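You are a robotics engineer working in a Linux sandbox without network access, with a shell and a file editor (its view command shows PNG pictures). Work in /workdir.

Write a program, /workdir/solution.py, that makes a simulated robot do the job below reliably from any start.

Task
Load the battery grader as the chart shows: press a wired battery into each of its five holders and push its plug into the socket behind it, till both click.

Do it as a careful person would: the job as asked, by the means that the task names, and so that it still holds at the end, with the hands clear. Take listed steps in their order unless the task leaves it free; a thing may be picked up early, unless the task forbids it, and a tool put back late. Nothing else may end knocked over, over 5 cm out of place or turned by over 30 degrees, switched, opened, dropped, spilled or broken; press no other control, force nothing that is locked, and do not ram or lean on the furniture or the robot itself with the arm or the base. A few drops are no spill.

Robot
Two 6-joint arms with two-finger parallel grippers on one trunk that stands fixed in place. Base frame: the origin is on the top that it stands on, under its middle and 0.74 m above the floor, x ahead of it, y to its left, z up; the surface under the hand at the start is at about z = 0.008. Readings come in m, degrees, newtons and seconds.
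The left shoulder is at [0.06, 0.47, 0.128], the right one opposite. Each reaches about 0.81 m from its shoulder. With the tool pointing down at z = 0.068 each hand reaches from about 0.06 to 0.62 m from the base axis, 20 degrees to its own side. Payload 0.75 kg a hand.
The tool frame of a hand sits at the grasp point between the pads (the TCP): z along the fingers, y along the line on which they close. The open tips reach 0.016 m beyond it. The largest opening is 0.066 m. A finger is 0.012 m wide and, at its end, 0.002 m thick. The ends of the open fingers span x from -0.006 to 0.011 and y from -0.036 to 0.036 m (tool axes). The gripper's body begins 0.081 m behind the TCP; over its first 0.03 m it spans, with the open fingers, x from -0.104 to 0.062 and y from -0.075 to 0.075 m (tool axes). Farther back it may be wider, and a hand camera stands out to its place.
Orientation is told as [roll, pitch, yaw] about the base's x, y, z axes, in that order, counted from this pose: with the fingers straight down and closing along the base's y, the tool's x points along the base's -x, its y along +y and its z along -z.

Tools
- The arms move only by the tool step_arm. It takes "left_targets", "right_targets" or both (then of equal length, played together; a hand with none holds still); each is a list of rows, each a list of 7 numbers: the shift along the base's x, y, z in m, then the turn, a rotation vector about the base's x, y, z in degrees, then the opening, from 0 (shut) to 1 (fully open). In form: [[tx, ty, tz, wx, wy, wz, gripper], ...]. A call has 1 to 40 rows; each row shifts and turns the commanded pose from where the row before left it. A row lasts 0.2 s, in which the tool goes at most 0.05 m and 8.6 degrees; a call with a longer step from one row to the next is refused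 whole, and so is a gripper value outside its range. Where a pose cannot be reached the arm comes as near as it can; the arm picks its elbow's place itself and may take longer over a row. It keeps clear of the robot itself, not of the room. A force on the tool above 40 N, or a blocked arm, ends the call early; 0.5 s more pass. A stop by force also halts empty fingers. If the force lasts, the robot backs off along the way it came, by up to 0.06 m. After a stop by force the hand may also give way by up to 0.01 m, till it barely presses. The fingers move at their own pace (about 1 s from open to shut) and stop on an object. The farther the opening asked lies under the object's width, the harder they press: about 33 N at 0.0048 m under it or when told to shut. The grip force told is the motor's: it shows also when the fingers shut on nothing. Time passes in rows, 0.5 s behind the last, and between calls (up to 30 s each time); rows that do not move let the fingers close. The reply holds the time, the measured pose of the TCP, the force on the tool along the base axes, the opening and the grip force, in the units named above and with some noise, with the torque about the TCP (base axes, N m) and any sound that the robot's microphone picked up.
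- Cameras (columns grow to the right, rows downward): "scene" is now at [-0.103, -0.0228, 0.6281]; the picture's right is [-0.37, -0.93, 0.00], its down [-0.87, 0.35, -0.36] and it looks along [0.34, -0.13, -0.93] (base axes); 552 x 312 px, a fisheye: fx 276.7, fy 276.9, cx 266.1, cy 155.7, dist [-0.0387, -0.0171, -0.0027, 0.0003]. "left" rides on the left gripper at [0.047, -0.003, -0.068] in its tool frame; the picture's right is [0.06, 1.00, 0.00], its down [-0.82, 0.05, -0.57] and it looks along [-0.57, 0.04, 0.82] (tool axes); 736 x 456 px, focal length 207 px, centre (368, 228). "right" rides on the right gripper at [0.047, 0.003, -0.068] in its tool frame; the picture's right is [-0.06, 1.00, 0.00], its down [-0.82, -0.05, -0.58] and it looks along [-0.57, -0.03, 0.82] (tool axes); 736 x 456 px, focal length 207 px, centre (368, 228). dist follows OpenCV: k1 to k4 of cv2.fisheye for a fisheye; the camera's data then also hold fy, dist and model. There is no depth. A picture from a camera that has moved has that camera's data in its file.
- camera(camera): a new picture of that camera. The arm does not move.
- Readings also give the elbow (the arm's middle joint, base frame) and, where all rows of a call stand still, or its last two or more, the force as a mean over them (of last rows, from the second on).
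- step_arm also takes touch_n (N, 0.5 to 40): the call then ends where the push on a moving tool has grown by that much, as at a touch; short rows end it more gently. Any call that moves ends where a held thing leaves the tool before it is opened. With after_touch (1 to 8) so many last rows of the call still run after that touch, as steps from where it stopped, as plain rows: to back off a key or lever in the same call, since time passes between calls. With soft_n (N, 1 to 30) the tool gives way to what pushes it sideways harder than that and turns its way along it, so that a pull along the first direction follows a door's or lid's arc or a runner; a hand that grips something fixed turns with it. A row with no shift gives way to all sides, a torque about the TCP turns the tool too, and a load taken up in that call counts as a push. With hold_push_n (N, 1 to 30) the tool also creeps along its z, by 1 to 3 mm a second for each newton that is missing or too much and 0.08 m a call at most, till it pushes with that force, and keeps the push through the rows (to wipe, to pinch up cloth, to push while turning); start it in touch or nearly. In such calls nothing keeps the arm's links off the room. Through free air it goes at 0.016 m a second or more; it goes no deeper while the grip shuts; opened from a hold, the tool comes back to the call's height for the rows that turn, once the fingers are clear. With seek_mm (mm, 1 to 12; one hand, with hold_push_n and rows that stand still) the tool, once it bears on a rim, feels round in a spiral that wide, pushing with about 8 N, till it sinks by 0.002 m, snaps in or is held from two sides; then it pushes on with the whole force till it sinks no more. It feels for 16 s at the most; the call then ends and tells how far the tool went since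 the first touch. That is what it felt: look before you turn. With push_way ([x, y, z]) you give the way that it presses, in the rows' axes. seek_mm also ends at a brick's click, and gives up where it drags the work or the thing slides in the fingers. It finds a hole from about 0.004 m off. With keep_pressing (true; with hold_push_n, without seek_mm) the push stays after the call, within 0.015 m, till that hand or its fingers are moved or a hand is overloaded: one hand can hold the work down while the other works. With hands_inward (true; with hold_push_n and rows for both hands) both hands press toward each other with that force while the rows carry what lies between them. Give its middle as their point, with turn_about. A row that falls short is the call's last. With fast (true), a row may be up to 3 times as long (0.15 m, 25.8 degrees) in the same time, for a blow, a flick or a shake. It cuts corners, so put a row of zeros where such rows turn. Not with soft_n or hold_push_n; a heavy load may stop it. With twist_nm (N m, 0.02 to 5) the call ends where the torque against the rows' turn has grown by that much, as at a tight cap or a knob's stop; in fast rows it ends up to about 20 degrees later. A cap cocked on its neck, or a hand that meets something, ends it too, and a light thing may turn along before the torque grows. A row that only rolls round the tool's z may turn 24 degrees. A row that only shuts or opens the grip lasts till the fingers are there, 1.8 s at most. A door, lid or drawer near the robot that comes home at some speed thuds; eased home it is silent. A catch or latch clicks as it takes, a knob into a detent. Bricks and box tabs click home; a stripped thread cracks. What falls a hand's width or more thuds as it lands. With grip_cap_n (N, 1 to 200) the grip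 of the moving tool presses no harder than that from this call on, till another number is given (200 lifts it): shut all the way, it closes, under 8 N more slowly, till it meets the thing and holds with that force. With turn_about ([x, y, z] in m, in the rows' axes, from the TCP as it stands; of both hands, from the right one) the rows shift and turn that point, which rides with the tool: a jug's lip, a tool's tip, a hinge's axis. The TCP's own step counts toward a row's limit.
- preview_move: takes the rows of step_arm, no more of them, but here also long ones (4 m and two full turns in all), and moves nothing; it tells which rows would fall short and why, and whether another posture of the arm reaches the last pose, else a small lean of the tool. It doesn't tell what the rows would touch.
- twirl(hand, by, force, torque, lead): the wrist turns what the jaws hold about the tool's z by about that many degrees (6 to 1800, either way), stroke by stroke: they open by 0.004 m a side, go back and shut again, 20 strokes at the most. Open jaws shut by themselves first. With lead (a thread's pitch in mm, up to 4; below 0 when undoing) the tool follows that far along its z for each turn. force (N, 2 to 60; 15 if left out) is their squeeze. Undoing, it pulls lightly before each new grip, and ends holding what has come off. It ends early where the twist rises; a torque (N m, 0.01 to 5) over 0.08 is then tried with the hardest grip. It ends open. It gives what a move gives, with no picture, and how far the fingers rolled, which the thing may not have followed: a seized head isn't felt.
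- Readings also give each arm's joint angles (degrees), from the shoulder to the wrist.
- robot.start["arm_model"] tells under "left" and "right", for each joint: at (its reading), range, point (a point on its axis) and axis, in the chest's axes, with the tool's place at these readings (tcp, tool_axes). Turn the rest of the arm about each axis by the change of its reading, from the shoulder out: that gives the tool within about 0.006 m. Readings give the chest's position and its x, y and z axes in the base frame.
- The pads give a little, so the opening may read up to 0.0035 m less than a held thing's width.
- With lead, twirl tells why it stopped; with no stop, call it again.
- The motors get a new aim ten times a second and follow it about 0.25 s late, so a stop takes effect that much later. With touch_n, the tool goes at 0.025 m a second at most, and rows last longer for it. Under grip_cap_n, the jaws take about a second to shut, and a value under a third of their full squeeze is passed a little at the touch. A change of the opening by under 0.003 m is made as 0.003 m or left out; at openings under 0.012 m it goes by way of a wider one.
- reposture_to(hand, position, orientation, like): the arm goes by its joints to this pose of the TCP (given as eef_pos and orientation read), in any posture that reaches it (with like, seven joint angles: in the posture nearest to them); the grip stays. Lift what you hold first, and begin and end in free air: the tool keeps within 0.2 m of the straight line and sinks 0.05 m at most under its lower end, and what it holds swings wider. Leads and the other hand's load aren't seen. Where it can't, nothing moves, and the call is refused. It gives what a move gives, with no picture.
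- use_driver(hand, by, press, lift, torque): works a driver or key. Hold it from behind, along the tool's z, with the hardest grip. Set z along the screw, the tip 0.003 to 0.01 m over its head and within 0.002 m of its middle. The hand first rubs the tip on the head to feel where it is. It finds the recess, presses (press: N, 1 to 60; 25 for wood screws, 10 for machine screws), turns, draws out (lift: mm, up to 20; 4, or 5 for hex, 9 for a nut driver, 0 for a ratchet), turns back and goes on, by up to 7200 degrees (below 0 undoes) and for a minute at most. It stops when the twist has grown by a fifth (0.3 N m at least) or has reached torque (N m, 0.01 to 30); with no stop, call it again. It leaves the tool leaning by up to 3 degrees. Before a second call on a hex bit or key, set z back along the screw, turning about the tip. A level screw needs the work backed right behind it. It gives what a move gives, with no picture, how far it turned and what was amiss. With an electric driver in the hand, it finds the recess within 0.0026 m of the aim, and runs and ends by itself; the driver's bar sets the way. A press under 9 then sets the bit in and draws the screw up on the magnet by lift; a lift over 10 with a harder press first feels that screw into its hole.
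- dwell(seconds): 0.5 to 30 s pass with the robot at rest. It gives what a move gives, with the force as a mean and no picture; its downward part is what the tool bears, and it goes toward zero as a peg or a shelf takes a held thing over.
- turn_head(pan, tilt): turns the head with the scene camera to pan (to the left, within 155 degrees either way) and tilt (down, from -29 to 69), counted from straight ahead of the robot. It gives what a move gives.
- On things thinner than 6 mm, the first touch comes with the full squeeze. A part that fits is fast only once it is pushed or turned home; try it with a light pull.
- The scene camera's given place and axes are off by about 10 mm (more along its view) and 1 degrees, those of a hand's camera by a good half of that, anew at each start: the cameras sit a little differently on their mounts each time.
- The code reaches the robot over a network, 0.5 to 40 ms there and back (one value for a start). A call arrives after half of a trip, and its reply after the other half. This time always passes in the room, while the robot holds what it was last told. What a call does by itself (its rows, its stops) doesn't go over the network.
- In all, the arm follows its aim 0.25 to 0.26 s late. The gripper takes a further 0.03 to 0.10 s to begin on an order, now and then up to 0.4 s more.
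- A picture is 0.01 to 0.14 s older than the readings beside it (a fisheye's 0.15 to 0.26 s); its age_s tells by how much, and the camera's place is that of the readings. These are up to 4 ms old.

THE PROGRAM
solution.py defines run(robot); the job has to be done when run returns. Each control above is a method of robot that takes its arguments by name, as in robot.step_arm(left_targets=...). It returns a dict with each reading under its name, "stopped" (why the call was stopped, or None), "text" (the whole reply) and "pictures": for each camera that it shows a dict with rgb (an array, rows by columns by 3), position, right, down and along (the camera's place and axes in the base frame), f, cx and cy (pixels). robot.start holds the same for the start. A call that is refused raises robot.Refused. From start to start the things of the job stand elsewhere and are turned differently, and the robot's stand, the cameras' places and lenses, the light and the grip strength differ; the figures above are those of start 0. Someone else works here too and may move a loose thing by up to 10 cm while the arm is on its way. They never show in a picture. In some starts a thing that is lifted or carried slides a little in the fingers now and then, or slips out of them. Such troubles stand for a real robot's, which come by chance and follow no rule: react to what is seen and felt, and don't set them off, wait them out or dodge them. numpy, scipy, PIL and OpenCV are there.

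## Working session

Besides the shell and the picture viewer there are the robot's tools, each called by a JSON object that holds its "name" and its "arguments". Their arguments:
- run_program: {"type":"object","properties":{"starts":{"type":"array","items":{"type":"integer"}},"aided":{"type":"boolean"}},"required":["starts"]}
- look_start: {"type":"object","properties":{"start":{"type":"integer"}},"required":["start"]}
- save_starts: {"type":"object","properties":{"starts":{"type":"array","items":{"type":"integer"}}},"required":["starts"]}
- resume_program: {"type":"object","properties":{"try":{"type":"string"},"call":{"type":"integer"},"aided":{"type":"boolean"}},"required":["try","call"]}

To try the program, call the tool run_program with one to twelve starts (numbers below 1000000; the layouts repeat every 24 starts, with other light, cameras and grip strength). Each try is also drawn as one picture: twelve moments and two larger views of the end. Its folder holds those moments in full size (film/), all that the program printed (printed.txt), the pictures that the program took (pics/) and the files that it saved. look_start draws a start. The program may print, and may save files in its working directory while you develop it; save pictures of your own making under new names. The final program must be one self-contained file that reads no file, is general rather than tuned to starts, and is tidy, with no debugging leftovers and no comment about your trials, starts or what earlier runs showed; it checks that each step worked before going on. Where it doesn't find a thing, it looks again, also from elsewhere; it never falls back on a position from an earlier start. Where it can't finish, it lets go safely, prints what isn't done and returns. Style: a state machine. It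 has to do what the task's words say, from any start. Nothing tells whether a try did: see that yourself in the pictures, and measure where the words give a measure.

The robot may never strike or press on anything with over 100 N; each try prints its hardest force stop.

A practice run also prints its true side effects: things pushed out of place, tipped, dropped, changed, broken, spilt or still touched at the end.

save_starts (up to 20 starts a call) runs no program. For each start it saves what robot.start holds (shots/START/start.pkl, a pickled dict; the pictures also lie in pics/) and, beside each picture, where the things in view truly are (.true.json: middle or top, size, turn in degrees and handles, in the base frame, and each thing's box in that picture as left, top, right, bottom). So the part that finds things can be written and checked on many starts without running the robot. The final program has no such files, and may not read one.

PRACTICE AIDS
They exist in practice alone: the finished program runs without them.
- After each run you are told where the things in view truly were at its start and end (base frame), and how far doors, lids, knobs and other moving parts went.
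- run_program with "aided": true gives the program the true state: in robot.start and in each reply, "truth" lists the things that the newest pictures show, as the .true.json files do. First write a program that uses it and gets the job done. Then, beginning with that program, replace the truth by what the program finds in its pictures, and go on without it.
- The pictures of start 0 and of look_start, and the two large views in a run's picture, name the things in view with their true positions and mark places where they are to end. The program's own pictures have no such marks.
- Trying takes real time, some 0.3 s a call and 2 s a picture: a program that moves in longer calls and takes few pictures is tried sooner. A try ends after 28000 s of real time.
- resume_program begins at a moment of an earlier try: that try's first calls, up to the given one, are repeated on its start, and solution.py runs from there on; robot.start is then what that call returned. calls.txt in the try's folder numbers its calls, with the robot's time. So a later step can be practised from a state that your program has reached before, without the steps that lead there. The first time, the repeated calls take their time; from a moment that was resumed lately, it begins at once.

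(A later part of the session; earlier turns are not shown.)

```bash
cd /workdir; cat src/a_head.py src/c_arm.py
```

```text
"""Load the battery grader: a battery into each holder, its plug into the socket behind.

Lengths are in metres and angles in radians unless a name says otherwise. "World" is the
grader's frame: its origin lies on the bench under the middle holder, x points to the sockets.
"""
import re
from collections import Counter
from enum import Enum
from itertools import product

import cv2
import numpy as np
from scipy import ndimage
from scipy.spatial.transform import Rotation

DEG = np.pi / 180
MM = 0.001
AHEAD, DOWN = np.array([1.0, 0, 0]), np.array([0, 0, -1.0])
GRID = np.indices((5, 5, 5)).reshape(3, -1).T - 2.0

# The grader.
CHANNEL_Y = 0.066 * np.arange(2, -3, -1)
GRADER_X, GRADER_HALF_Y = (-0.057, 0.205), 0.179
PLATE_Z = 0.008
HOLDER_HALF = (0.0378, 0.0138)
HOLDER_Z = 0.011
PANEL_X = 0.1247
SOCKET_Z = 0.0335
TOP_Z = 0.059
MARK_HALF = (0.01365, 0.0101)
HOLE_HALF = (0.0048, 0.0029)

# A wired battery. The x axes of battery and plug point away from the battery's free end.
CELL_HALF = 0.0325
CELL_R = 0.009
LEAD_LENGTH = 0.144
PLUG_BODY = np.array([(0, -6, -4), (17, 6, 4)]) * MM
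PLUG_NOSE = np.array([(17, -4.3, -2.4), (24, 4.3, 2.4)]) * MM
NOSE_TIP = PLUG_NOSE[1] * (1, 0, 0)
ROOT_CORNER = np.array([0, 2.5, 0.5]) * MM

# The gripper, in the tool frame: the middle of the fingers' end edges, their largest opening,
# sections through a finger (z, least and greatest x, thickness), and corners of the body.
TIP = np.array([0.0035, 0.0, 0.016])
FULL_OPENING = 0.066
FINGER_SECTIONS = np.array([(16, -1.4, 8.5, 2), (-50, -27, 27, 29), (-81, -20, 20, 28)]) * MM
BODY_CORNERS = np.array([(30, 80, -78), (-30, 80, -78), (30, 80, -110), (62, 15, -58), (-104, 25, -85), (-104, 25, -130)]) * MM


# ---------------------------------------------------------------------------- geometry

def rot(vector):
    """Rotation matrix of a rotation vector."""
    return cv2.Rodrigues(np.asarray(vector, float))[0]


def rotvec(matrix):
    return Rotation.from_matrix(matrix[:3, :3]).as_rotvec()


def pose(turn=None, place=(0, 0, 0)):
    out = np.eye(4)
    if turn is not None:
        out[:3, :3] = turn
    out[:3, 3] = place
    return out


def inv(frame):
    return pose(frame[:3, :3].T, -frame[:3, :3].T @ frame[:3, 3])


def apply(frame, points):
    return np.asarray(points, float) @ frame[:3, :3].T + frame[:3, 3]


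def shifted(frame, x=0.0, y=0.0, z=0.0):
    return pose(frame[:3, :3], frame[:3, 3] + (x, y, z))


def nudged(frame, step):
    """The frame turned about its origin by step[:3] and shifted by step[3:], in outer axes."""
    return pose(rot(step[:3]) @ frame[:3, :3], frame[:3, 3] + step[3:])


def between(start, end):
    """The step that nudges start into end."""
    return np.r_[rotvec(end[:3, :3] @ start[:3, :3].T), end[:3, 3] - start[:3, 3]]


def flat_pose(place, yaw):
    return pose(rot((0, 0, yaw)), place)


def pointing(place, way):
    """The pose at place whose x axis runs along way, and whose y axis is level."""
    side = unit(np.cross((0, 0, 1), way))
    return pose(np.stack([unit(way), side, np.cross(unit(way), side)], axis=1), place)


def pitched(frame, angle):
    """The frame with its x axis raised by that angle."""
    return frame @ pose(rot((0, -angle, 0)))


def rolled(frame, angle):
    return frame @ pose(rot((angle, 0, 0)))


def reversed_pose(frame):
    return frame @ flat_pose((0, 0, 0), np.pi)


def twist(plug):
    """How far a plug is rolled from lying flat, either side up."""
    return wrap(2 * np.arctan2(plug[2, 1], plug[2, 2])) / 2


def heading(frame):
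    return np.arctan2(frame[1, 0], frame[0, 0])


def wrap(angle):
    return (angle + np.pi) % (2 * np.pi) - np.pi


def unit(vectors):
    return vectors / np.maximum(np.linalg.norm(vectors, axis=-1, keepdims=True), 1e-12)


def tip_pose(place, yaw=0.0, tilt=0.0, roll=0.0):
    """Tool pose with the fingertips at place, facing along yaw, the fingers tilted forward."""
    turn = rot((0, 0, yaw)) @ rot((roll, 0, 0)) @ rot((0, -tilt, 0)) @ np.diag([-1.0, 1.0, -1.0])
    return pose(turn, np.asarray(place, float) - turn @ TIP)


def tool_angles(tool):
    """Yaw, tilt and roll of a tool pose, as tip_pose takes them."""
    yaw, roll, pitch = Rotation.from_matrix(tool[:3, :3] * (-1, 1, -1)).as_euler("ZXY")
    return np.array([yaw, -pitch, roll])


def drawn_back(tool, gap):
    return tool @ pose(None, (0, 0, -gap))


def distance(a, b):
    """How far apart two poses are, seen from above."""
    return np.linalg.norm(a[:2, 3] - b[:2, 3])


def gaps_between(points, others):
    """How far each of the points is from the nearest of the others."""
    return np.linalg.norm(points[:, None] - others, axis=2).min(axis=1)


def seat_pose(channel):
    """The pose of a battery that is home."""
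    return flat_pose((0, CHANNEL_Y[channel], HOLDER_Z + CELL_R), 0)


def socket_pose(channel):
    """The pose of a plug that is home."""
    return flat_pose((PANEL_X - PLUG_BODY[1, 0], CHANNEL_Y[channel], SOCKET_Z), 0)


def ground(points, margin=0.0):
    """The height of the bench or of the loaded grader under world points, its parts grown by a margin."""
    x, y = points[..., 0], np.abs(points[..., 1])
    grader = (x > GRADER_X[0] - margin) & (x < GRADER_X[1] + margin) & (y < GRADER_HALF_Y + margin)
    holder = (np.abs(x) < HOLDER_HALF[0] + margin) & (np.abs(y[..., None] - CHANNEL_Y).min(axis=-1) < HOLDER_HALF[1] + margin)
    return grader * np.select([x > PANEL_X - margin, holder], [TOP_Z, HOLDER_Z + 2 * CELL_R], PLATE_Z)


def sinking(points):
    """How deep the lowest of some points of a thing lies in the bench or the grader."""
    return np.maximum(np.max(ground(points, -5 * MM) - points[..., 2], axis=-1), 0)


def is_clear(tool, opening, plugged=()):
    """Whether the gripper keeps off the bench, the grader and the plugs of these channels."""
    rings = np.array([[(x, opening / 2 + y, z) for x in (low, high) for y in (0, thick)] for z, low, high, thick in FINGER_SECTIONS])
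    parts = np.vstack(rings[:2]), np.vstack(rings[1:]), BODY_CORNERS
    half = np.vstack([np.linspace(*part[np.array(np.triu_indices(len(part), 1))], 16).reshape(-1, 3) for part in parts])
    points = apply(tool, np.vstack([half, half * (1, -1, 1)]))
    on_plug = any(np.all(np.abs(apply(inv(socket_pose(channel)), points) - (0.007, 0, -0.01)) < (0.012, 0.008, 0.016), axis=1).any()
                  for channel in plugged)
    return not on_plug and bool(np.all(points[:, 2] > ground(points, 2.5 * MM) - 0.6 * MM))

# ---------------------------------------------------------------------------- arms

STIFFNESS = np.array([85.0, 240.0, 125.0, 65.0, 115.0, 30.0])  # of the joints, in N m per radian
BLOCKED_N, FIRM_N = 16, 22


def sounds_in(reply):
    return re.findall(r"heard: (.*)", reply.get("text", ""))


class Chain:
    """The kinematics of an arm, in the base frame."""

    def __init__(self, model, chest):
        self.used = [i for i, (low, high) in enumerate(model["range"]) if high > low]
        self.axes = unit(np.array(model["axis"])[self.used]) @ chest[:3, :3].T
        self.points = apply(chest, np.array(model["point"])[self.used])
        self.zero = np.array(model["at"])[self.used] * DEG
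        self.limits = np.array(model["range"])[self.used] * DEG
        turn = Rotation.from_matrix(np.array(model["tool_axes"]).T).as_matrix()
        self.tool = chest @ pose(turn, model["tcp"])
        self.shoulder = self.points[1]
        self.wrist = apply(inv(self.tool), self.points[4])
        self.length = np.linalg.norm(np.diff(self.points[[1, 2, 4]], axis=0), axis=1).sum()

    def forward(self, joints, point=None):
        """The tool's pose, and how each joint nudges it (or a point of it)."""
        frame, axes, points = np.eye(4), [], []
        for axis, place, angle in zip(self.axes, self.points, joints - self.zero):
            axes.append(frame[:3, :3] @ axis)
            points.append(apply(frame, place))
            turn = rot(axis * angle)
            frame = frame @ pose(turn, place - turn @ place)
        frame = frame @ self.tool
        point = frame[:3, 3] if point is None else apply(frame, point)
        return frame, np.hstack([axes, np.cross(axes, point - np.array(points))]).T

    def inverse(self, target, joints):
        """The joint angles for a tool pose in the posture of `joints`, or None."""
        for _ in range(30):
            frame, jacobian = self.forward(joints)
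            miss = between(frame, target)
            if np.abs(miss).max() < 2e-5:
                return joints
            step = np.linalg.solve(jacobian.T @ jacobian + 1e-6 * np.eye(6), jacobian.T @ miss)
            joints = joints + step / max(1, np.abs(step).max() / 0.4)
        return None

    def solve(self, target):
        """The joint angles for a tool pose in the arm's usual posture, or None."""
        if self.stretch(target) > 1:
            return None
        joints = self.zero.copy()
        was, goal = (apply(frame, self.wrist) - self.points[0] for frame in (self.tool, target))
        joints[0] += wrap(np.arctan2(goal[1], goal[0]) - np.arctan2(was[1], was[0])) * self.axes[0][2]
        frame, jacobian = self.forward(joints)
        was, goal = frame[:, 1], target[:, 1]
        joints[5] += (np.arctan2(goal[1], goal[0]) - np.arctan2(was[1], was[0])) * np.sign(jacobian[2, 5])
        joints = self.inverse(target, wrap(joints))
        return None if joints is None else wrap(joints)

    def stretch(self, frame):
        """How much of the arm's length the tool pose takes."""
        return np.linalg.norm(apply(frame, self.wrist) - self.shoulder) / self.length

    def allows(self, joints, margin=3 * DEG):
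        return bool(np.all((joints > self.limits[:, 0] + margin) & (joints < self.limits[:, 1] - margin)))


class Slack:
    """How far each joint rests behind its aim: its sag, plus or minus its friction. A Kalman filter."""

    def __init__(self):
        self.state = np.c_[np.zeros(6), (0.28, 0.6, 0.42, 0.2, 0.12, 0.15)] * DEG
        self.doubt = np.tile(np.diag(np.square((1.0 * DEG, 0.1 * DEG))), (6, 1, 1))

    def lead(self, way):
        return self.state[:, 0] + way * self.state[:, 1]

    def rest(self, joints, aims):
        """Where the joints come to rest for each of these aims, for a few likely frictions."""
        friction = self.state[:, 1] + np.array([-0.07, 0, 0.07])[:, None, None] * DEG
        return np.clip(joints, aims - self.state[:, 0] - friction, aims - self.state[:, 0] + friction)

    def learn(self, lag, moved, travel):
        """Take in the lag after a move in free air; `travel` is the largest turn of a joint."""
        self.doubt += np.diag(np.square((0.02 * DEG + 0.05 * travel, 0.01 * DEG + 0.002 * min(travel, 0.4))))
        for joint, (sag, friction) in enumerate(self.state):
            stuck = abs(moved[joint]) < 0.025 * DEG
            slope = np.array([1, np.sign(lag[joint] - sag if stuck else moved[joint])])
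            surprise = lag[joint] + stuck * slope[1] * 0.1 * DEG - slope @ (sag, friction)
            if stuck and surprise * slope[1] < 0:
                continue
            spread = self.doubt[joint] @ slope
            gain = spread / (slope @ spread + (0.12 * DEG) ** 2)
            self.state[joint] += gain * surprise
            self.doubt[joint] -= np.outer(gain, spread)
        self.state[:, 1] = np.clip(self.state[:, 1], 0.08 * DEG, 1.3 * DEG)


class Hand:
    """An arm with its gripper and camera, moved and read in the world frame.

    The readings are off by the joints' zero errors and by the camera's mount. These and the
    robot's place are estimated from every picture of the grader, by a Kalman filter.
    """

    def __init__(self, robot, side):
        self.robot, self.side, self.reply = robot, side, robot.start
        start = robot.start
        chest = pose(Rotation.from_matrix(np.array(start["chest axes"]).T).as_matrix(), start["chest position"])
        self.chain = Chain(start["arm_model"][side], chest)
        self.command, self.opening = self.reading(), FULL_OPENING
        self.mount = inv(self.reading()) @ View(start["pictures"][side]).told
        self.stand = np.eye(4)
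        self.zeros = np.zeros(6)
        self.trim = np.eye(4)
        self.doubt = np.diag(np.square(np.r_[np.array([0.5, 0.5, 0.6, 2.5, 2.5, 3.0]) * DEG,
                                             3 * DEG, 0.03, 0.03, 1 * MM, [0.5 * DEG] * 3]))
        self.slack = Slack()
        self.sounds = []

    # Readings.

    def value(self, name):
        return self.reply[f"{self.side}_{name}"]

    def reading(self):
        turn = Rotation.from_euler("xyz", self.value("orientation"), degrees=True).as_matrix()
        return pose(turn @ np.diag([-1.0, 1.0, -1.0]), self.value("eef_pos"))

    def joints(self):
        """The joint angles, to the finer steps of the tool's reading."""
        coarse = np.array(self.value("joint angles"))[self.chain.used] * DEG
        frame, jacobian = self.chain.forward(coarse)
        weights = np.array([1 / (0.1 * DEG)] * 3 + [1 / (0.15 * MM)] * 3)
        rows = np.vstack([jacobian * weights[:, None], np.eye(6) / (0.1 * DEG)])
        miss = np.r_[between(frame, self.reading()) * weights, np.zeros(6)]
        return coarse + np.linalg.lstsq(rows, miss, rcond=None)[0]

    def clicked(self):
        return any(word in sound for sound in self.sounds for word in ("snap", "click"))

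    def force(self):
        return self.stand[:3, :3] @ self.value("force")

    def tool(self):
        """Where the tool truly is."""
        return self.stand @ self.chain.forward(self.joints() + self.zeros)[0] @ self.trim

    def tip(self):
        return apply(self.tool(), TIP)

    def joints_for(self, target):
        """The joint readings at which the tool truly is at target, or None."""
        joints = self.chain.solve(inv(self.stand) @ target @ inv(self.trim))
        if joints is None or not self.chain.allows(joints - self.zeros):
            return None
        return joints - self.zeros

    def stretch(self, target):
        return self.chain.stretch(inv(self.stand) @ target @ inv(self.trim))

    def leaning(self, target, place=None):
        """A world pose, leant about a place or its fingertips as far toward the shoulder as the arm's length demands."""
        place = apply(target, TIP) if place is None else np.array(place)
        axis = unit(np.cross((0, 0, 1), apply(self.stand, self.chain.shoulder) - place))
        leant = [pose(turn, place - turn @ place) @ target for turn in map(rot, np.outer(np.arange(0, 42, 3) * DEG, axis))]
        return next((tool for tool in leant if self.stretch(tool) < 0.95), leant[-1])

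    # Pictures.

    def look(self):
        reply = self.robot.camera(camera=self.side)
        self.sounds += sounds_in(reply)
        view = View(reply["pictures"][self.side])
        view.camera = self.tool() @ self.mount
        view.cover = finger_cover(view, self.mount, self.value("width"))
        return view

    def look_from(self, station, place):
        """A picture of a place from a world pose, or from as near to it as the arm's length allows; None if it can't go."""
        target = self.leaning(station, place)
        target = shifted(target, z=apply(station, TIP)[2] - apply(target, TIP)[2])
        if not (self.reaches(target) and self.move(target)):
            return None
        view = self.look()
        self.find_grader(view)
        return view

    def find_mount(self, view):
        """Find the camera's place on the hand from the open fingers. True if that worked."""
        outline = finger_outline(self.value("width"))
        spread = [0.5 * DEG] * 3 + [0.008] * 3
        shifts = 0.007 * (np.indices((3, 3, 3)).reshape(3, -1).T - 1)
        fits = [Fit(view, outline, self.mount, pose(None, shift), spread, (16, 8, 4, 2, 2), TIP)
                for shift in shifts]
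        best = max(fits, key=lambda fit: fit.count)
        if best.count >= 46:
            self.mount = inv(best.pose) @ self.mount
        return best.count >= 46

    def find_grader(self, view, guess=None, reaches=(6, 3, 2)):
        """Correct the hand's pose by the grader in a picture. True if it was seen well enough."""
        camera = view.camera if guess is None else guess
        spread = np.r_[[1 * DEG] * 3, [3 * MM] * 3] * (1 if guess is None else 4)
        fit = Fit(view, grader_outline, camera, np.eye(4), spread, reaches, camera[:3, 3])
        if fit.count < 25:
            return False
        view.camera = inv(fit.pose) @ camera
        self._learn(view.camera, np.linalg.inv(fit.information))
        return True

    def _learn(self, camera, noise):
        joints = self.joints()
        noise = noise + np.diag(np.square([0.25 * DEG] * 3 + [0.8 * MM] * 3))
        self.trim = np.eye(4)
        turn = self.stand[:3, :3]
        frame, jacobian = self.chain.forward(joints + self.zeros, self.mount[:3, 3])
        tool = self.stand @ frame
        expected = tool @ self.mount
        slopes = np.zeros((6, 13))
        slopes[:, :6] = np.vstack([turn @ jacobian[:3], turn @ jacobian[3:]])
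        slopes[:, 6] = np.r_[0, 0, 1, np.cross((0, 0, 1), expected[:3, 3] - self.stand[:3, 3])]
        slopes[3:, 7:10] = np.eye(3)
        lever = expected[:3, 3] - apply(tool, TIP)
        slopes[:, 10:] = np.vstack([tool[:3, :3], np.cross(tool[:3, :3].T, lever).T])
        gain = self.doubt @ slopes.T @ np.linalg.inv(slopes @ self.doubt @ slopes.T + noise)
        change = gain @ between(expected, camera)
        self.doubt = self.doubt - gain @ slopes @ self.doubt
        self.zeros = self.zeros + change[:6]
        self.stand = nudged(self.stand, np.r_[0, 0, change[6:10]])
        self.mount = pose(rot(change[10:]), TIP - rot(change[10:]) @ TIP) @ self.mount
        self.trim = inv(self.tool()) @ camera @ inv(self.mount)

    # Moves.

    def grip_value(self):
        return float(np.clip(self.opening / FULL_OPENING, 0, 1))

    def rows(self, frames, pace):
        """Rows that take the commanded pose through frames, `pace` m a row at the most."""
        rows, last = [], self.command
        grip = self.grip_value()
        for frame in frames:
            step = between(last, frame)
            count = int(np.ceil(max(1, np.linalg.norm(step[3:]) / pace, np.linalg.norm(step[:3]) / (8.4 * DEG))))
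            rows += [[*map(float, step[3:] / count), *map(float, step[:3] / count / DEG), grip]] * count
            last = frame
        return rows

    def send(self, frames, pace=0.048):
        """Command the tool through base frames. False if it was stopped or fell short."""
        rows = self.rows(frames, pace)
        for first in range(0, len(rows), 40):
            self.reply = self.robot.step_arm(**{f"{self.side}_targets": rows[first:first + 40]})
            self.sounds += sounds_in(self.reply)
            if self.reply["stopped"] or "out of reach" in self.reply["text"]:
                self.command = self.reading()
                return False
        self.command = frames[-1]
        return True

    def path(self, targets, pace):
        """Joint readings, a row apart, on straight lines through world poses; None if out of reach."""
        path, last = [], self.joints()
        for target in targets:
            joints = self.joints_for(target)
            if joints is None:
                return None
            frames = [self.chain.forward(last + t * (joints - last))[0] for t in np.linspace(0, 1, 5)]
            turn = max(np.linalg.norm(between(a, b)[:3]) for a, b in zip(frames, frames[1:]))
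            start, shift = frames[0][:3, 3], frames[-1][:3, 3] - frames[0][:3, 3]
            count = int(max(np.linalg.norm(shift) / pace, 4 * turn / (7 * DEG))) + 1
            for t in np.arange(1, count + 1) / count:
                curved = last + t * (joints - last)
                straight = self.chain.inverse(pose(self.chain.forward(curved)[0][:3, :3], start + t * shift), curved)
                path.append(curved if straight is None else straight)
            last = joints
        return path

    def can_link(self, targets):
        """Whether the joints lead through these world poses without a flip."""
        last = None
        for target in targets:
            joints = self.joints_for(target) if self.stretch(target) < 0.965 else None
            if joints is None or joints[4] < 15 * DEG or last is not None and np.abs(joints - last).max() > 150 * DEG:
                return False
            last = joints
        return True

    def reaches(self, *targets):
        """Whether the arm can go through these world poses from where it is."""
        path = self.path(targets, 0.1) if max(map(self.stretch, targets)) < 0.97 else None
        if path is None:
            return False
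        keep = np.unique(np.linspace(len(path) - 1, 0, 36).round().astype(int))
        frames = [self.command] + [self.chain.forward(path[i])[0] for i in keep]
        steps = [between(a, b) for a, b in zip(frames, frames[1:])]
        rows = [[*map(float, step[3:]), *map(float, step[:3] / DEG), self.grip_value()] for step in steps]
        try:
            return "every row is in reach" in self.robot.preview_move(**{f"{self.side}_targets": rows})["text"]
        except self.robot.Refused:
            return False

    def follow(self, path):
        """Take the joints along a path, leading each by its lag, and come to rest."""
        before = last = self.joints()
        frames, way = [], np.zeros(6)
        for joints in path:
            way = np.where(np.abs(joints - last) > 0.02 * DEG, np.sign(joints - last), way)
            aim = joints + self.slack.lead(way)
            frames.append(self.chain.forward(aim)[0])
            last = joints
        if not self.send(frames + frames[-1:] * (1 if len(path) == 1 else 2)):
            return False
        return self._came_to_rest(aim, before, way if len(path) > 1 else None)

    def _came_to_rest(self, aim, before, way=None):
        """Learn from the lag that a move has left. False if something is in the hand's way."""
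        if np.linalg.norm(self.force()) > BLOCKED_N:
            return False
        now = self.joints()
        self.slack.learn(aim - now, now - before if way is None else way, np.abs(now - before).max())
        return True

    def move(self, *targets, pace=0.04):
        """Take the tool through world poses in free air. False if that didn't work."""
        path = self.path(targets, pace)
        return path is not None and self.follow(path)

    def off_line(self, target, point, way):
        """How far a point of the tool is short of a world pose, and how it misses the line that leads there."""
        miss = apply(target, point) - apply(self.tool(), point)
        return miss @ way, miss - (miss @ way) * way

    def stepped(self, command, step):
        return shifted(command, *(self.stand[:3, :3].T @ step))

    def approach(self, target, point, way, run_up):
        """Bring a point of the tool to a world pose along a straight line. False if that didn't work.

        The run-up takes up the joints' friction, and the small steps after it turn no joint back.
        """
        for _ in range(3):
            if not all(self.move(shifted(target, *(-back * way)), pace=0.015) for back in (run_up + 0.008, run_up)):
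                return False
            for _ in range(12):
                short, aside = self.off_line(target, point, way)
                size = np.linalg.norm(aside)
                if short < 0.8 * MM:
                    break
                step = min(short, 2 * MM) * way + (size / 2 if size < 1.5 * MM else min(size, 2 * MM)) * unit(aside)
                if not self.send([self.stepped(self.command, step)] * 2):
                    return False
            if short < 2 * MM and size < 1.2 * MM:
                return True
        return short < 2 * MM and size < 2.5 * MM

    def press(self, target, point, way, forces, entered=np.inf, stay=False):
        """Push a point of the tool along `way` to a world pose, with one force after the other. True at a click.

        The arm is far softer in some directions than in others. So it aims only a little ahead,
        and the force comes from leading each joint by the torque that it has to give.
        A click is followed by one last, firm push. It does not push firmly while more than `entered` short.
        """
        command, aimed = self.command, self.off_line(target, point, way)[0]
        self.sounds.clear()
        for force in forces:
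            clicked = self.clicked()
            force = FIRM_N * way if clicked else force
            short, aside = self.off_line(target, point, way)
            if short > entered and force @ way >= FIRM_N and not clicked:
                break
            step = aimed - np.clip(short - 1.5 * MM, 0, max(aimed, 0))
            command, aimed = self.stepped(command, step * way + 0.4 * aside * (force @ way < 2)), aimed - step
            joints = self.joints()
            aim = self.chain.inverse(command, joints)
            torques = self.chain.forward(joints, point)[1][3:].T @ self.stand[:3, :3].T @ force
            if aim is None or not self.send([self.chain.forward(aim + torques / STIFFNESS)[0]] * 2):
                break
            TRAIL.append(trail(self, target, point, way, force))
            if clicked:
                break
        if not stay:
            self.relax()
        return self.clicked()

    def relax(self):
        """Stop pushing, and stay."""
        self.send([self.chain.forward(self.joints() + self.slack.lead(0))[0]] * 2, 0.015)

    def creep(self, target):
        """Bring the fingertips closer to those of a world pose by a pure shift, which jitters least."""
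        before = self.joints()
        aim = self.chain.inverse(self.command, before)
        slopes = self.stand[:3, :3] @ self.chain.forward(before, TIP)[1].reshape(2, 3, 6)
        per_shift = np.linalg.inv(self.chain.forward(before)[1])[:, 3:]
        turn = between(self.tool(), target)[:3]
        miss = apply(target, TIP) - self.tip()
        shift = self.stand[:3, :3].T @ miss
        for size in (4 * MM, 1.5 * MM, 0.5 * MM, 0.15 * MM):
            shifts = shift + size * GRID
            moved = self.slack.rest(before, aim + shifts @ per_shift.T) - before
            cost = (np.sum((moved @ slopes[1].T - miss) ** 2, axis=-1)
                    + np.sum((0.03 * (moved @ slopes[0].T - turn)) ** 2, axis=-1)).mean(axis=0)
            shift = shifts[np.argmin(cost)]
        return self.send([shifted(self.command, *shift)] * 2) and self._came_to_rest(aim + per_shift @ shift, before)

    def settle(self, target, tolerance, tries):
        """Move to a world pose and correct until the fingertips are there. False if they aren't near."""
        miss = np.inf
        for enough in [tolerance] * (tries - 1) + [2 * tolerance] * 3:
            if not (self.creep(target) if miss < 3 * MM else self.move(target, pace=0.015)):
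                return False
            miss = np.linalg.norm(self.tip() - apply(target, TIP))
            if miss < enough:
                break
        return miss < 3 * tolerance

    def grip(self, opening):
        self.opening = opening
        self.send([self.command])
```

```bash
cd /workdir; sed -n 1,420p src/e_job.py
```

```text
# ---------------------------------------------------------------------------- the job

State = Enum("State", "FIND_GRADER CALIBRATE PLAN SURVEY INSPECT CHOOSE FETCH PICK_CELL CARRY_CELL PRESS_CELL CHECK_CELL "
                      "FIND_PLUG RELAY ROLL_CELL PICK_PLUG CARRY_PLUG TOUCH_PANEL PUSH_PLUG CHECK_PLUG MEND FINISH")
SIDES = {"left": 1, "right": -1}
CHANNELS = (0, 1, 4, 3, 2)
TRIES = 10
TRAVEL_Z = 0.16
LIFT = 0.19
LANE = 0.035
CELL_HOLD = (0.002, 0, -0.003)
CELL_GRIP, PLUG_GRIP = (0.014, 0.021), (0.009, 0.012)
# Forces of the pushes. A battery that does not click is slid to and fro, off the holder's end walls.
CELL_FORCES = np.array([(ahead, 0, -down) for down, ahead in (
    (0, 0), (0, 0), (3, 0), (7, 0), (11, 0), (15, 0), (20, 0), (16, 12), (21, 12), (16, -12), (21, -12), (25, 0), (31, 0))])
TOUCH_FORCES = np.outer((0, 0, 0, 0, 1, 2, 3), AHEAD)
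PLUG_FORCES = np.outer((0, 0, 1, 3, 6, 10, 13, 16, 19, 22, 34), AHEAD)
HOMING_N = (0, 3, 7, 11, 15, 19, 23, 27)
# The battery's way down: how far behind and over its seat it is, and its pitch in degrees.
LAYING = ((0.055, 0.18, 15), (0.055, 0.15, 15), (0.028, 0.125, 15), (0.003, 0.085, 10), (-0.003, 0.045, 0), (0, 0.025, 0))
# The plug's way to its socket: its x, how far aside it is, its height, and its yaw and pitch in degrees.
PLUGGING = ((0.142, 0, 0.08, 0, 15), (0.125, 0.008, 0.078, -20, 15), (0.082, 0.008, 0.07, -20, 5), (0.078, 0, 0.04, 0, 0))
# The fingertips' way that lays down a battery which hangs by its lead: how far ahead and how high they are.
TOWING = ((0, 0.235), (0, 0.2), (0.06, 0.165), (0.125, 0.1), (0.18, 0.04), (0.205, 0.025), (0.24, 0.022))
# Where to look at a place from: the fingertips' x and y from it and their height, yaw and tilt in degrees.
HIGH = ((0.10, 0.05, 0.15, 0, 10), (0.05, -0.05, 0.15, 0, 5))
STEEP = ((0.0, -0.04, 0.11, 0, 5), (0.045, 0, 0.11, 0, -5), (0.0, 0.04, 0.11, 0, 5))
OVERHEAD = ((0.04, -0.015, 0.11, 0, -5), (0.04, 0.015, 0.11, 0, -5))
SLANT = ((-0.06, -0.025, 0.12, 22, 20), (-0.07, 0, 0.14, 0, 12), (-0.06, 0.025, 0.12, -22, 20))


class Setback(Exception):
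    """A step that did not work."""


def need(condition, trouble):
    if not condition:
        raise Setback(trouble)


def squared(held):
    """A held thing's pose in the tool frame, once the pads have centred and squared it."""
    x = unit(held[:3, 0] * (1, 0, 1))
    y = np.array([0, np.sign(held[1, 1]), 0])
    return pose(np.stack([x, y, np.cross(x, y)], axis=1), held[:3, 3] * (1, 0, 1))


def plug_hold(plug, angles):
    """The deepest hold on a plug, in its frame, that keeps the gripper clear; None if there is none."""
    plug = shifted(plug, z=sinking(apply(plug, PLUG_CORNERS)))
    holds = (tip_pose((x * MM, 0, z * MM), *angles) for z, x in product((-4.5, -3, -1.5, 0), (9, 7)))
    return next((hold for hold in holds if is_clear(plug @ hold, 0.021) and is_clear(drawn_back(plug @ hold, 0.02), 0.03)), None)


def plug_grasps(plug):
    """The ways to take a plug so that it can be pushed home, the best first: its pose, either side up, and the tool's angles on it."""
    ways = []
    for face, *angles in product((plug, rolled(plug, np.pi)), (0, 15, -15, 28, -28), (30, 38, 22, 45), (0, 9, -9)):
        lean = np.arccos(-(face @ tip_pose((0, 0, 0), *np.multiply(angles, DEG)))[2, 2]) / DEG
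        hold = plug_hold(face, np.multiply(angles, DEG)) if lean < 72 else None
        if hold is not None:
            cost = np.abs(np.subtract(angles, (0, 30, 0))) @ (0.12, 0.2, 0.25) + max(lean - 55, 0) / 5 + apply(hold, TIP)[2] / MM
            ways.append((cost, face, np.multiply(angles, DEG)))
    return [way[1:] for way in sorted(ways, key=lambda way: way[0])]


def pinches(hand, piece, plugged):
    """The tool poses that pinch a piece of lead and keep the gripper clear, the best first."""
    place = piece[:3, 3] + (0, 0, sinking(piece[None, :3, 3] - (0, 0, 1.5 * MM)))
    pitch = np.clip(np.arcsin(piece[2, 0]), -15 * DEG, 40 * DEG)
    for tilt, roll in product((pitch, pitch + 20 * DEG, 0), (0, 25 * DEG, -25 * DEG)):
        tools = (drawn_back(hand.leaning(tip_pose(place, heading(piece), tilt, roll)), -depth * MM) for depth in (5, 3, 1.3))
        tool = next((tool for tool in tools if is_clear(tool, 0.014, plugged) and is_clear(drawn_back(tool, 0.02), 0.02)), None)
        if tool is not None:
            yield tool


def can_carry(hand, tools):
    """Whether a shut hand can go on from a grasp, the first of these tool poses, and is clear once it has lifted off."""
    return hand.can_link(tools) and all(is_clear(tool, 0.012) for tool in tools[2:])


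class Battery:
    """A battery: where the survey saw it and, once it is inspected, its pose and its lead."""

    def __init__(self, spot, side):
        self.spot, self.side, self.inspected = spot, side, False
        self.pose = self.lead = self.views = None

    def tail(self):
        """Where its lead ends, in its own frame."""
        return apply(inv(self.pose), self.lead[-1])

    def curled(self):
        """Whether its plug lies anywhere but straight ahead of it."""
        return np.linalg.norm(self.tail()[:2] - (0.17, 0)) > 0.035

    def tucked(self):
        """Whether its lead runs back so close to it that the holder would trap the lead."""
        x, y, z = apply(inv(self.pose), self.lead[3:]).T
        return np.any((np.abs(x) < CELL_HALF - 0.005) & (np.hypot(y, z) < 0.015) & (z < 0.004))

    def lies_under(self, other):
        """Whether lifting this one would drag the other: of two crossed leads, the shorter arm is on top."""
        for one, two, lead_low in ((self, other, True), (other, self, False)):
            local = apply(inv(two.pose), one.lead[2:])
            over = (np.abs(local[:, 0]) < CELL_HALF) & (np.abs(local[:, 1]) < CELL_R / 2)
            if over.any():
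                return (local[over, 2].mean() < CELL_R / 2) == lead_low
        gaps = np.linalg.norm(self.lead[:, None, :2] - other.lead[:, :2], axis=2)
        mine, theirs = np.unravel_index(np.argmin(gaps), gaps.shape)
        return gaps.min() < 0.005 and theirs < mine


class Job:
    """The state machine: each state's method does one step, checks it, and names the next state."""

    def __init__(self, robot):
        self.robot = robot
        self.hands = {side: Hand(robot, side) for side in SIDES}
        self.hand = self.hands["left"]
        self.scene_fix = None
        self.loose, self.seated, self.plugged, self.checked = [], {}, set(), set()
        self.battery = self.channel = self.plug = self.lead = self.views = self.held = self.mending = None
        self.goal, self.failures, self.bad_spots = "setup", Counter(), []
        self.touches = 0

    # Getting about.

    def rise(self, hand, height=TRAVEL_Z):
        if hand.tip()[2] < height - 0.02:
            hand.move(shifted(hand.tool(), z=height - hand.tip()[2]))

    def park(self, hand):
        """Take a hand out of the other's way and out of the scene camera's view."""
        place = apply(hand.stand, (0.28, 0.47 * SIDES[hand.side], 0.2))
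        if np.linalg.norm(hand.tip() - place) > 0.03:
            self.rise(hand)
            hand.opening = FULL_OPENING
            hand.move(tip_pose(place))

    def take(self, hand):
        """Go on with this hand."""
        for other in self.hands.values():
            if other is not hand:
                self.park(other)
        self.hand = hand

    def hands_for(self, thing):
        """Both hands, the one that is nearer to a thing first."""
        return sorted(self.hands.values(), key=lambda hand: hand.stretch(tip_pose(thing[:3, 3])))

    def come_near(self, hand, tool, opening, onward):
        """Bring a hand close to a grasp, if it can reach that and go on from there."""
        self.take(hand)
        self.rise(hand, 0.13)
        before = drawn_back(tool, 0.02)
        above = shifted(before, z=max(0.03, 0.12 - apply(before, TIP)[2]))
        hand.opening = opening
        if not hand.reaches(above, tool, *onward):
            return False
        need(hand.move(above, shifted(before, z=0.015)) and hand.move(before, pace=0.015), "the hand's way is blocked")
        return True

    def pinch_lead(self, hands, views, lead, routes):
        """Pinch a lead as near to its plug as there is room and reach, lift it, and give a route to carry it along."""
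        for (length, piece), hand in product(lone_pieces(views, lead), hands):
            for tool in pinches(hand, piece, self.plugged):
                leant = (list(map(hand.leaning, route)) for route in routes(tool, length))
                route = next((route for route in leant if can_carry(hand, [tool] + route)), None)
                if route is not None and self.come_near(hand, tool, 0.02, route):
                    note("pinch", round(length, 3), pp(piece), (tool_angles(tool) / DEG).round(), (tool_angles(route[-1]) / DEG).round())
                    hand.find_grader(hand.look())
                    hand.opening = 0.015
                    need(hand.settle(drawn_back(tool, 0.005), 1.5 * MM, 4), "the fingers do not get to the lead")
                    hand.send([hand.stepped(hand.command, 0.008 * tool[:3, 2])] * 2)
                    hand.grip(0)
                    need(hand.move(route[0], pace=0.012), "the lead is caught")
                    return route[1:]
        raise Setback("there is no room for the fingers at the lead")

    def holds(self, widths):
        return self.hand.opening == 0 and widths[0] < self.hand.value("width") < widths[1]

    def take_hold(self, tool, widths):
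        """Move the open fingers around a thing, and shut them on its sides."""
        self.hand.settle(tool, 1 * MM, 4)
        need(np.linalg.norm(self.hand.tip() - apply(tool, TIP)) < 0.005, "the fingers do not get around it")
        self.hand.grip(0)
        need(self.holds(widths), "the fingers do not have it by its sides")

    def press_home(self, way):
        self.hand.press(shifted(self.hand.tool(), *(0.005 * way)), TIP, way, np.outer(HOMING_N, way))

    def lead_clings(self):
        """Whether a lead hangs at a fingertip: then it shows there however far the fingers are opened."""
        hand, tips = self.hand, np.ones(2, bool)
        for opening in (0.026, 0.046, FULL_OPENING):
            if tips.any() and is_clear(hand.tool(), opening):
                hand.grip(opening)
                view = hand.look()
                around = TIP + 2 * MM * GRID + np.outer((1, -1), (0, opening / 2, 0))[:, None]
                tips &= read_at(view, lead_odds(view), apply(hand.tool(), around)).max(axis=1) > 0.3
                note("clings", read_at(view, lead_odds(view), apply(hand.tool(), around)).max(axis=1))
        return tips.any()

    def release(self, opening):
        """Open the fingers and draw back. A pinched lead that clings to one of them is wiped off on the other."""
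        hand, pinched = self.hand, self.hand.value("width") < 0.004
        hand.grip(opening)
        hand.move(drawn_back(hand.tool(), 0.03), pace=0.015)
        for _ in range(4):
            if not (pinched and self.lead_clings()):
                break
            hand.grip(0)
            hand.grip(opening)

    # Looking.

    def scene(self, pan):
        """A picture of the scene camera, with the camera's place as the robot tells it."""
        self.robot.turn_head(pan=pan, tilt=68)
        view = View(self.robot.camera(camera="scene")["pictures"]["scene"])
        view.camera = view.told
        return view

    def look_at(self, place, stations):
        """Pictures of a place from those of the stations that the hand gets to."""
        self.rise(self.hand, 0.13)
        self.hand.opening = FULL_OPENING
        views = [self.hand.look_from(tip_pose((place[0] + x, place[1] + y, z), yaw * DEG, tilt * DEG), place)
                 for x, y, z, yaw, tilt in stations]
        return [view for view in views if view is not None]

    def new_spots(self, view, known):
        """The loose batteries in a picture that are not among the known ones."""
        taken = known + [seat_pose(channel) for channel in self.seated]
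        cells = find_cells(view, (-0.08, 0), (0.33, 0.66), 2 * MM)
        return [cell for cell in cells if abs(apply(inv(self.hand.stand), cell[:3, 3])[1]) < 0.6
                and all(np.any(np.abs(apply(inv(other), cell[:3, 3])[:2]) > (0.035, 0.016)) for other in taken)]

    def see_cell(self, view, guess, radius, heights):
        """The pose of the battery that lies nearest to a guess, or None."""
        fits = []
        for height in heights:
            cells = find_cells(view, guess[:2, 3], (radius + 0.04,) * 2, 1.5 * MM, height)
            if cells:
                cell = min(cells, key=lambda cell: distance(cell, guess))
                cell = cell if cell[:3, 0] @ guess[:3, 0] > 0 else reversed_pose(cell)
                spread = [1e-4, (3 if height < 0.015 else 12) * DEG, 10 * DEG, 0.005, 0.005, 0.005]
                fits.append(Fit(view, cell_outline, view.camera, cell, spread, (8, 5, 3, 2)))
        best = max(fits, key=lambda fit: fit.count, default=None)
        return best.pose if best and best.count >= 25 else None

    def follow_lead(self, views, cell, rivals=()):
        """The traces of a battery's lead. Adds pictures while in doubt."""
        for index in (4, 18, None):
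            traces = trace_own_lead(views, cell, rivals, thorough=len(views) > 5)
            lead, score = traces[0]
            unseen = sum(view.shows(lead) for view in views) < 2
            note("lead", len(views), round(score, 2), unseen.sum(), apply(inv(cell), lead[-1]).round(3))
            if index is None or score > 0.2 and unseen.sum() < 3:
                return traces
            views += self.look_at(lead[unseen].mean(axis=0) if unseen.sum() >= 3 and score > 0 else lead[index], STEEP)

    def see_held_cell(self):
        """Find how the battery now lies in the hand."""
        hand = self.hand
        need(self.holds(CELL_GRIP), "the battery has slipped out")
        view = hand.look()
        hand.find_grader(view)
        spread = [1e-4, 3 * DEG, 1.5 * DEG, 0.005, 0.001, 0.003]
        fits = [Fit(view, cell_outline, hand.mount, self.held @ pose(None, (x, 0, 0)), spread, (12, 6, 3, 2))
                for x in (0, -0.008, 0.008)]
        fit = max(fits, key=lambda fit: fit.count)
        note("held cell", pp(inv(self.held) @ fit.pose), [f.count for f in fits])
        need(fit.count >= 25, "the battery is not seen between the fingers")
        self.held = fit.pose

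    def see_held_plug(self):
        """A fit of the plug in the hand."""
        hand = self.hand
        need(self.holds(PLUG_GRIP), "the plug has slipped out")
        view = hand.look()
        hand.find_grader(view)
        fit = fit_held_plug(view, hand.mount, self.held)
        note("held plug", pp(inv(self.held) @ fit.pose), np.bincount(fit.matched[:, 9].astype(int), minlength=5), "at", pp(inv(socket_pose(self.channel)) @ hand.tool() @ fit.pose))
        keep("held", hand.tool() @ fit.pose, [view])
        need(fit.count >= 9, "the plug is not seen between the fingers")
        return fit

    # Setting up.

    def find_grader(self):
        for hand in self.hands.values():
            self.park(hand)
        for pan in (0, 20, -20):
            view = self.scene(pan)
            row = find_holder_row(view, (0.28, 0), (0.3, 0.4))
            if row is not None:
                self.scene_fix = righted(view.told, row) @ inv(view.told)
                for hand in self.hands.values():
                    hand.stand = inv(flat_pose((*row[0], 0), row[1]))
                return State.CALIBRATE
        raise Setback("the grader is not in sight")

    def calibrate(self):
        for hand in self.hands.values():
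            side = SIDES[hand.side]
            self.take(hand)
            pictures = [View(self.robot.start["pictures"][hand.side])]
            for x, y, z in ((0.0, 0.10, 0.18), (-0.04, 0.06, 0.21), (0.035, 0.13, 0.20), (-0.08, 0.08, 0.24)):
                hand.move(tip_pose((x, side * y, z)))
                pictures.append(hand.look())
                if not any(hand.find_mount(view) for view in pictures):
                    continue
                view = pictures[-1]
                view.camera = hand.tool() @ hand.mount
                row = find_holder_row(view, (0, 0), (0.12, 0.25))
                if row is not None and hand.find_grader(view, righted(view.camera, row), (8, 5, 3, 2)):
                    break
            else:
                raise Setback(f"the {hand.side} camera does not find the grader")
            for place, yaw, tilt in (((0.02, 0.12, 0.08), -0.5, 0.3), ((0, 0.10, 0.06), 0, 0), ((0.06, 0.08, 0.06), 0, 0.6)):
                if hand.move(tip_pose(np.multiply(place, (1, side, 1)), side * yaw, tilt)):
                    hand.find_grader(hand.look(), reaches=(12, 6, 3, 2))
        return State.PLAN

    def plan(self):
        """Batteries come first, then the plugs, those of curled leads first and from the top down, and last a look at each channel."""
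        self.held = None
        channels = [channel for channel in CHANNELS if channel in self.seated and self.failures[channel] < TRIES]
        unplugged = [channel for channel in channels if channel not in self.plugged]
        unchecked = [channel for channel in channels if channel not in self.checked]
        if len(self.seated) < len(CHANNELS) and self.failures["battery"] < 2 * TRIES:
            self.goal, self.checked = "battery", set()
            return State.SURVEY
        if unplugged:
            stack = {channel: (index + 1) * battery.curled() for index, (channel, battery) in enumerate(self.seated.items())}
            self.goal = min(unplugged, key=lambda channel: (self.failures[channel] // 3, -stack[channel]))
            self.checked = set()
        elif unchecked:
            self.goal = min(unchecked)
        else:
            return State.FINISH
        return State.CHECK_CELL

    # The batteries.

    def survey(self):
        """Find the loose batteries; what is known of one that has not moved is kept."""
        for hand in self.hands.values():
            self.park(hand)
        spots = []
        for pan in (0, 35, -35):
            if len(spots) + len(self.seated) < len(CHANNELS):
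                view = self.scene(pan)
                view.camera = self.scene_fix @ view.told
                spots += self.new_spots(view, spots)
        for side, x, y in [(side, x, y) for side in SIDES for x in (-0.1, 0.1) for y in (0.1, 0.35)]:
            if not spots or self.failures["battery"] > 2 and len(spots) + len(self.seated) < len(CHANNELS):
                self.take(self.hands[side])
                for view in self.look_at((x, SIDES[side] * y, 0), ((0, 0, 0.22, 0, 0),)):
                    spots += self.new_spots(view, spots)
        need(spots, "no loose battery is in sight")
        self.loose = [next((known for known in self.loose if distance(known.spot, spot) < 0.005
                            and abs(known.spot[:3, 0] @ spot[:3, 0]) > 0.99), Battery(spot, self.hands_for(spot)[0].side)) for spot in spots]
        return State.INSPECT

    def inspect(self):
        """Find each new battery's pose, the end from which its lead leaves, and the lead."""
        for battery in sorted(self.loose, key=lambda battery: battery.spot[1, 3]):
            if battery.inspected:
                continue
            self.take(self.hands[battery.side])
            heights = (CELL_R, 0.025, TOP_Z + CELL_R) if ground(battery.spot[:3, 3], 0.04) else (CELL_R,)
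            views = self.look_at(battery.spot[:3, 3], HIGH + STEEP)
            cells = (self.see_cell(view, battery.spot, 0.05, heights) for view in views[::-1])
            cell = next((cell for cell in cells if cell is not None), None)
            if cell is None or any(distance(cell, seat_pose(channel)) < 0.008 for channel in self.seated):
                continue
            ends = cell, reversed_pose(cell)
            odds = [root_odds(views, end) for end in ends]
            note("cell", pp(cell), np.round(odds, 2))
            if max(odds) > max(min(odds), 0) + 0.15:
                battery.pose, battery.views = ends[np.argmax(odds)], views
                battery.lead, score = self.follow_lead(views, battery.pose)[0]
                battery.inspected = score > 0.15
                keep("table", battery.pose, views)
        return State.CHOOSE

    def holder_for_curled(self, battery, free):
        """The holder from which a curled lead puts its plug on the most open ground."""
        def cost(channel):
            place = apply(seat_pose(channel), battery.tail())
            crowd = sum(ground(place, margin) > PLATE_Z for margin in (0.01, 0.02, 0.03, 0.04, 0.05))
            return crowd + 3 * self.failures["holder", channel]
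        return min(free, key=cost)

    def troubles_at(self, battery):
        return sum(distance(battery.pose, spot) < 0.02 for spot in self.bad_spots)

    def choose(self):
        """Choose the next battery and its holder: from the top down, from the middle out, curled leads last."""
        known = [battery for battery in self.loose if battery.lead is not None]
        if not known:
            self.loose = []
            raise Setback("no loose battery and its lead can be made out")
        battery = min(known, key=lambda one: (self.troubles_at(one), sum(one.lies_under(two) for two in known if two is not one),
                                              one.curled(), abs(one.pose[1, 3])))
        mates = [other for other in known if other.side == battery.side]
        free = [channel for channel in sorted(CHANNELS)[::SIDES[battery.side]] if channel not in self.seated][:len(mates)]
        for other in mates:
            if other is not battery and other.curled() and len(free) > 1:
                free.remove(self.holder_for_curled(other, free))
        self.channel = (self.holder_for_curled(battery, free) if battery.curled()
                        else min(free[::-1], key=lambda channel: self.failures["holder", channel] // 3))
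        self.battery = battery
        self.loose.remove(battery)
```

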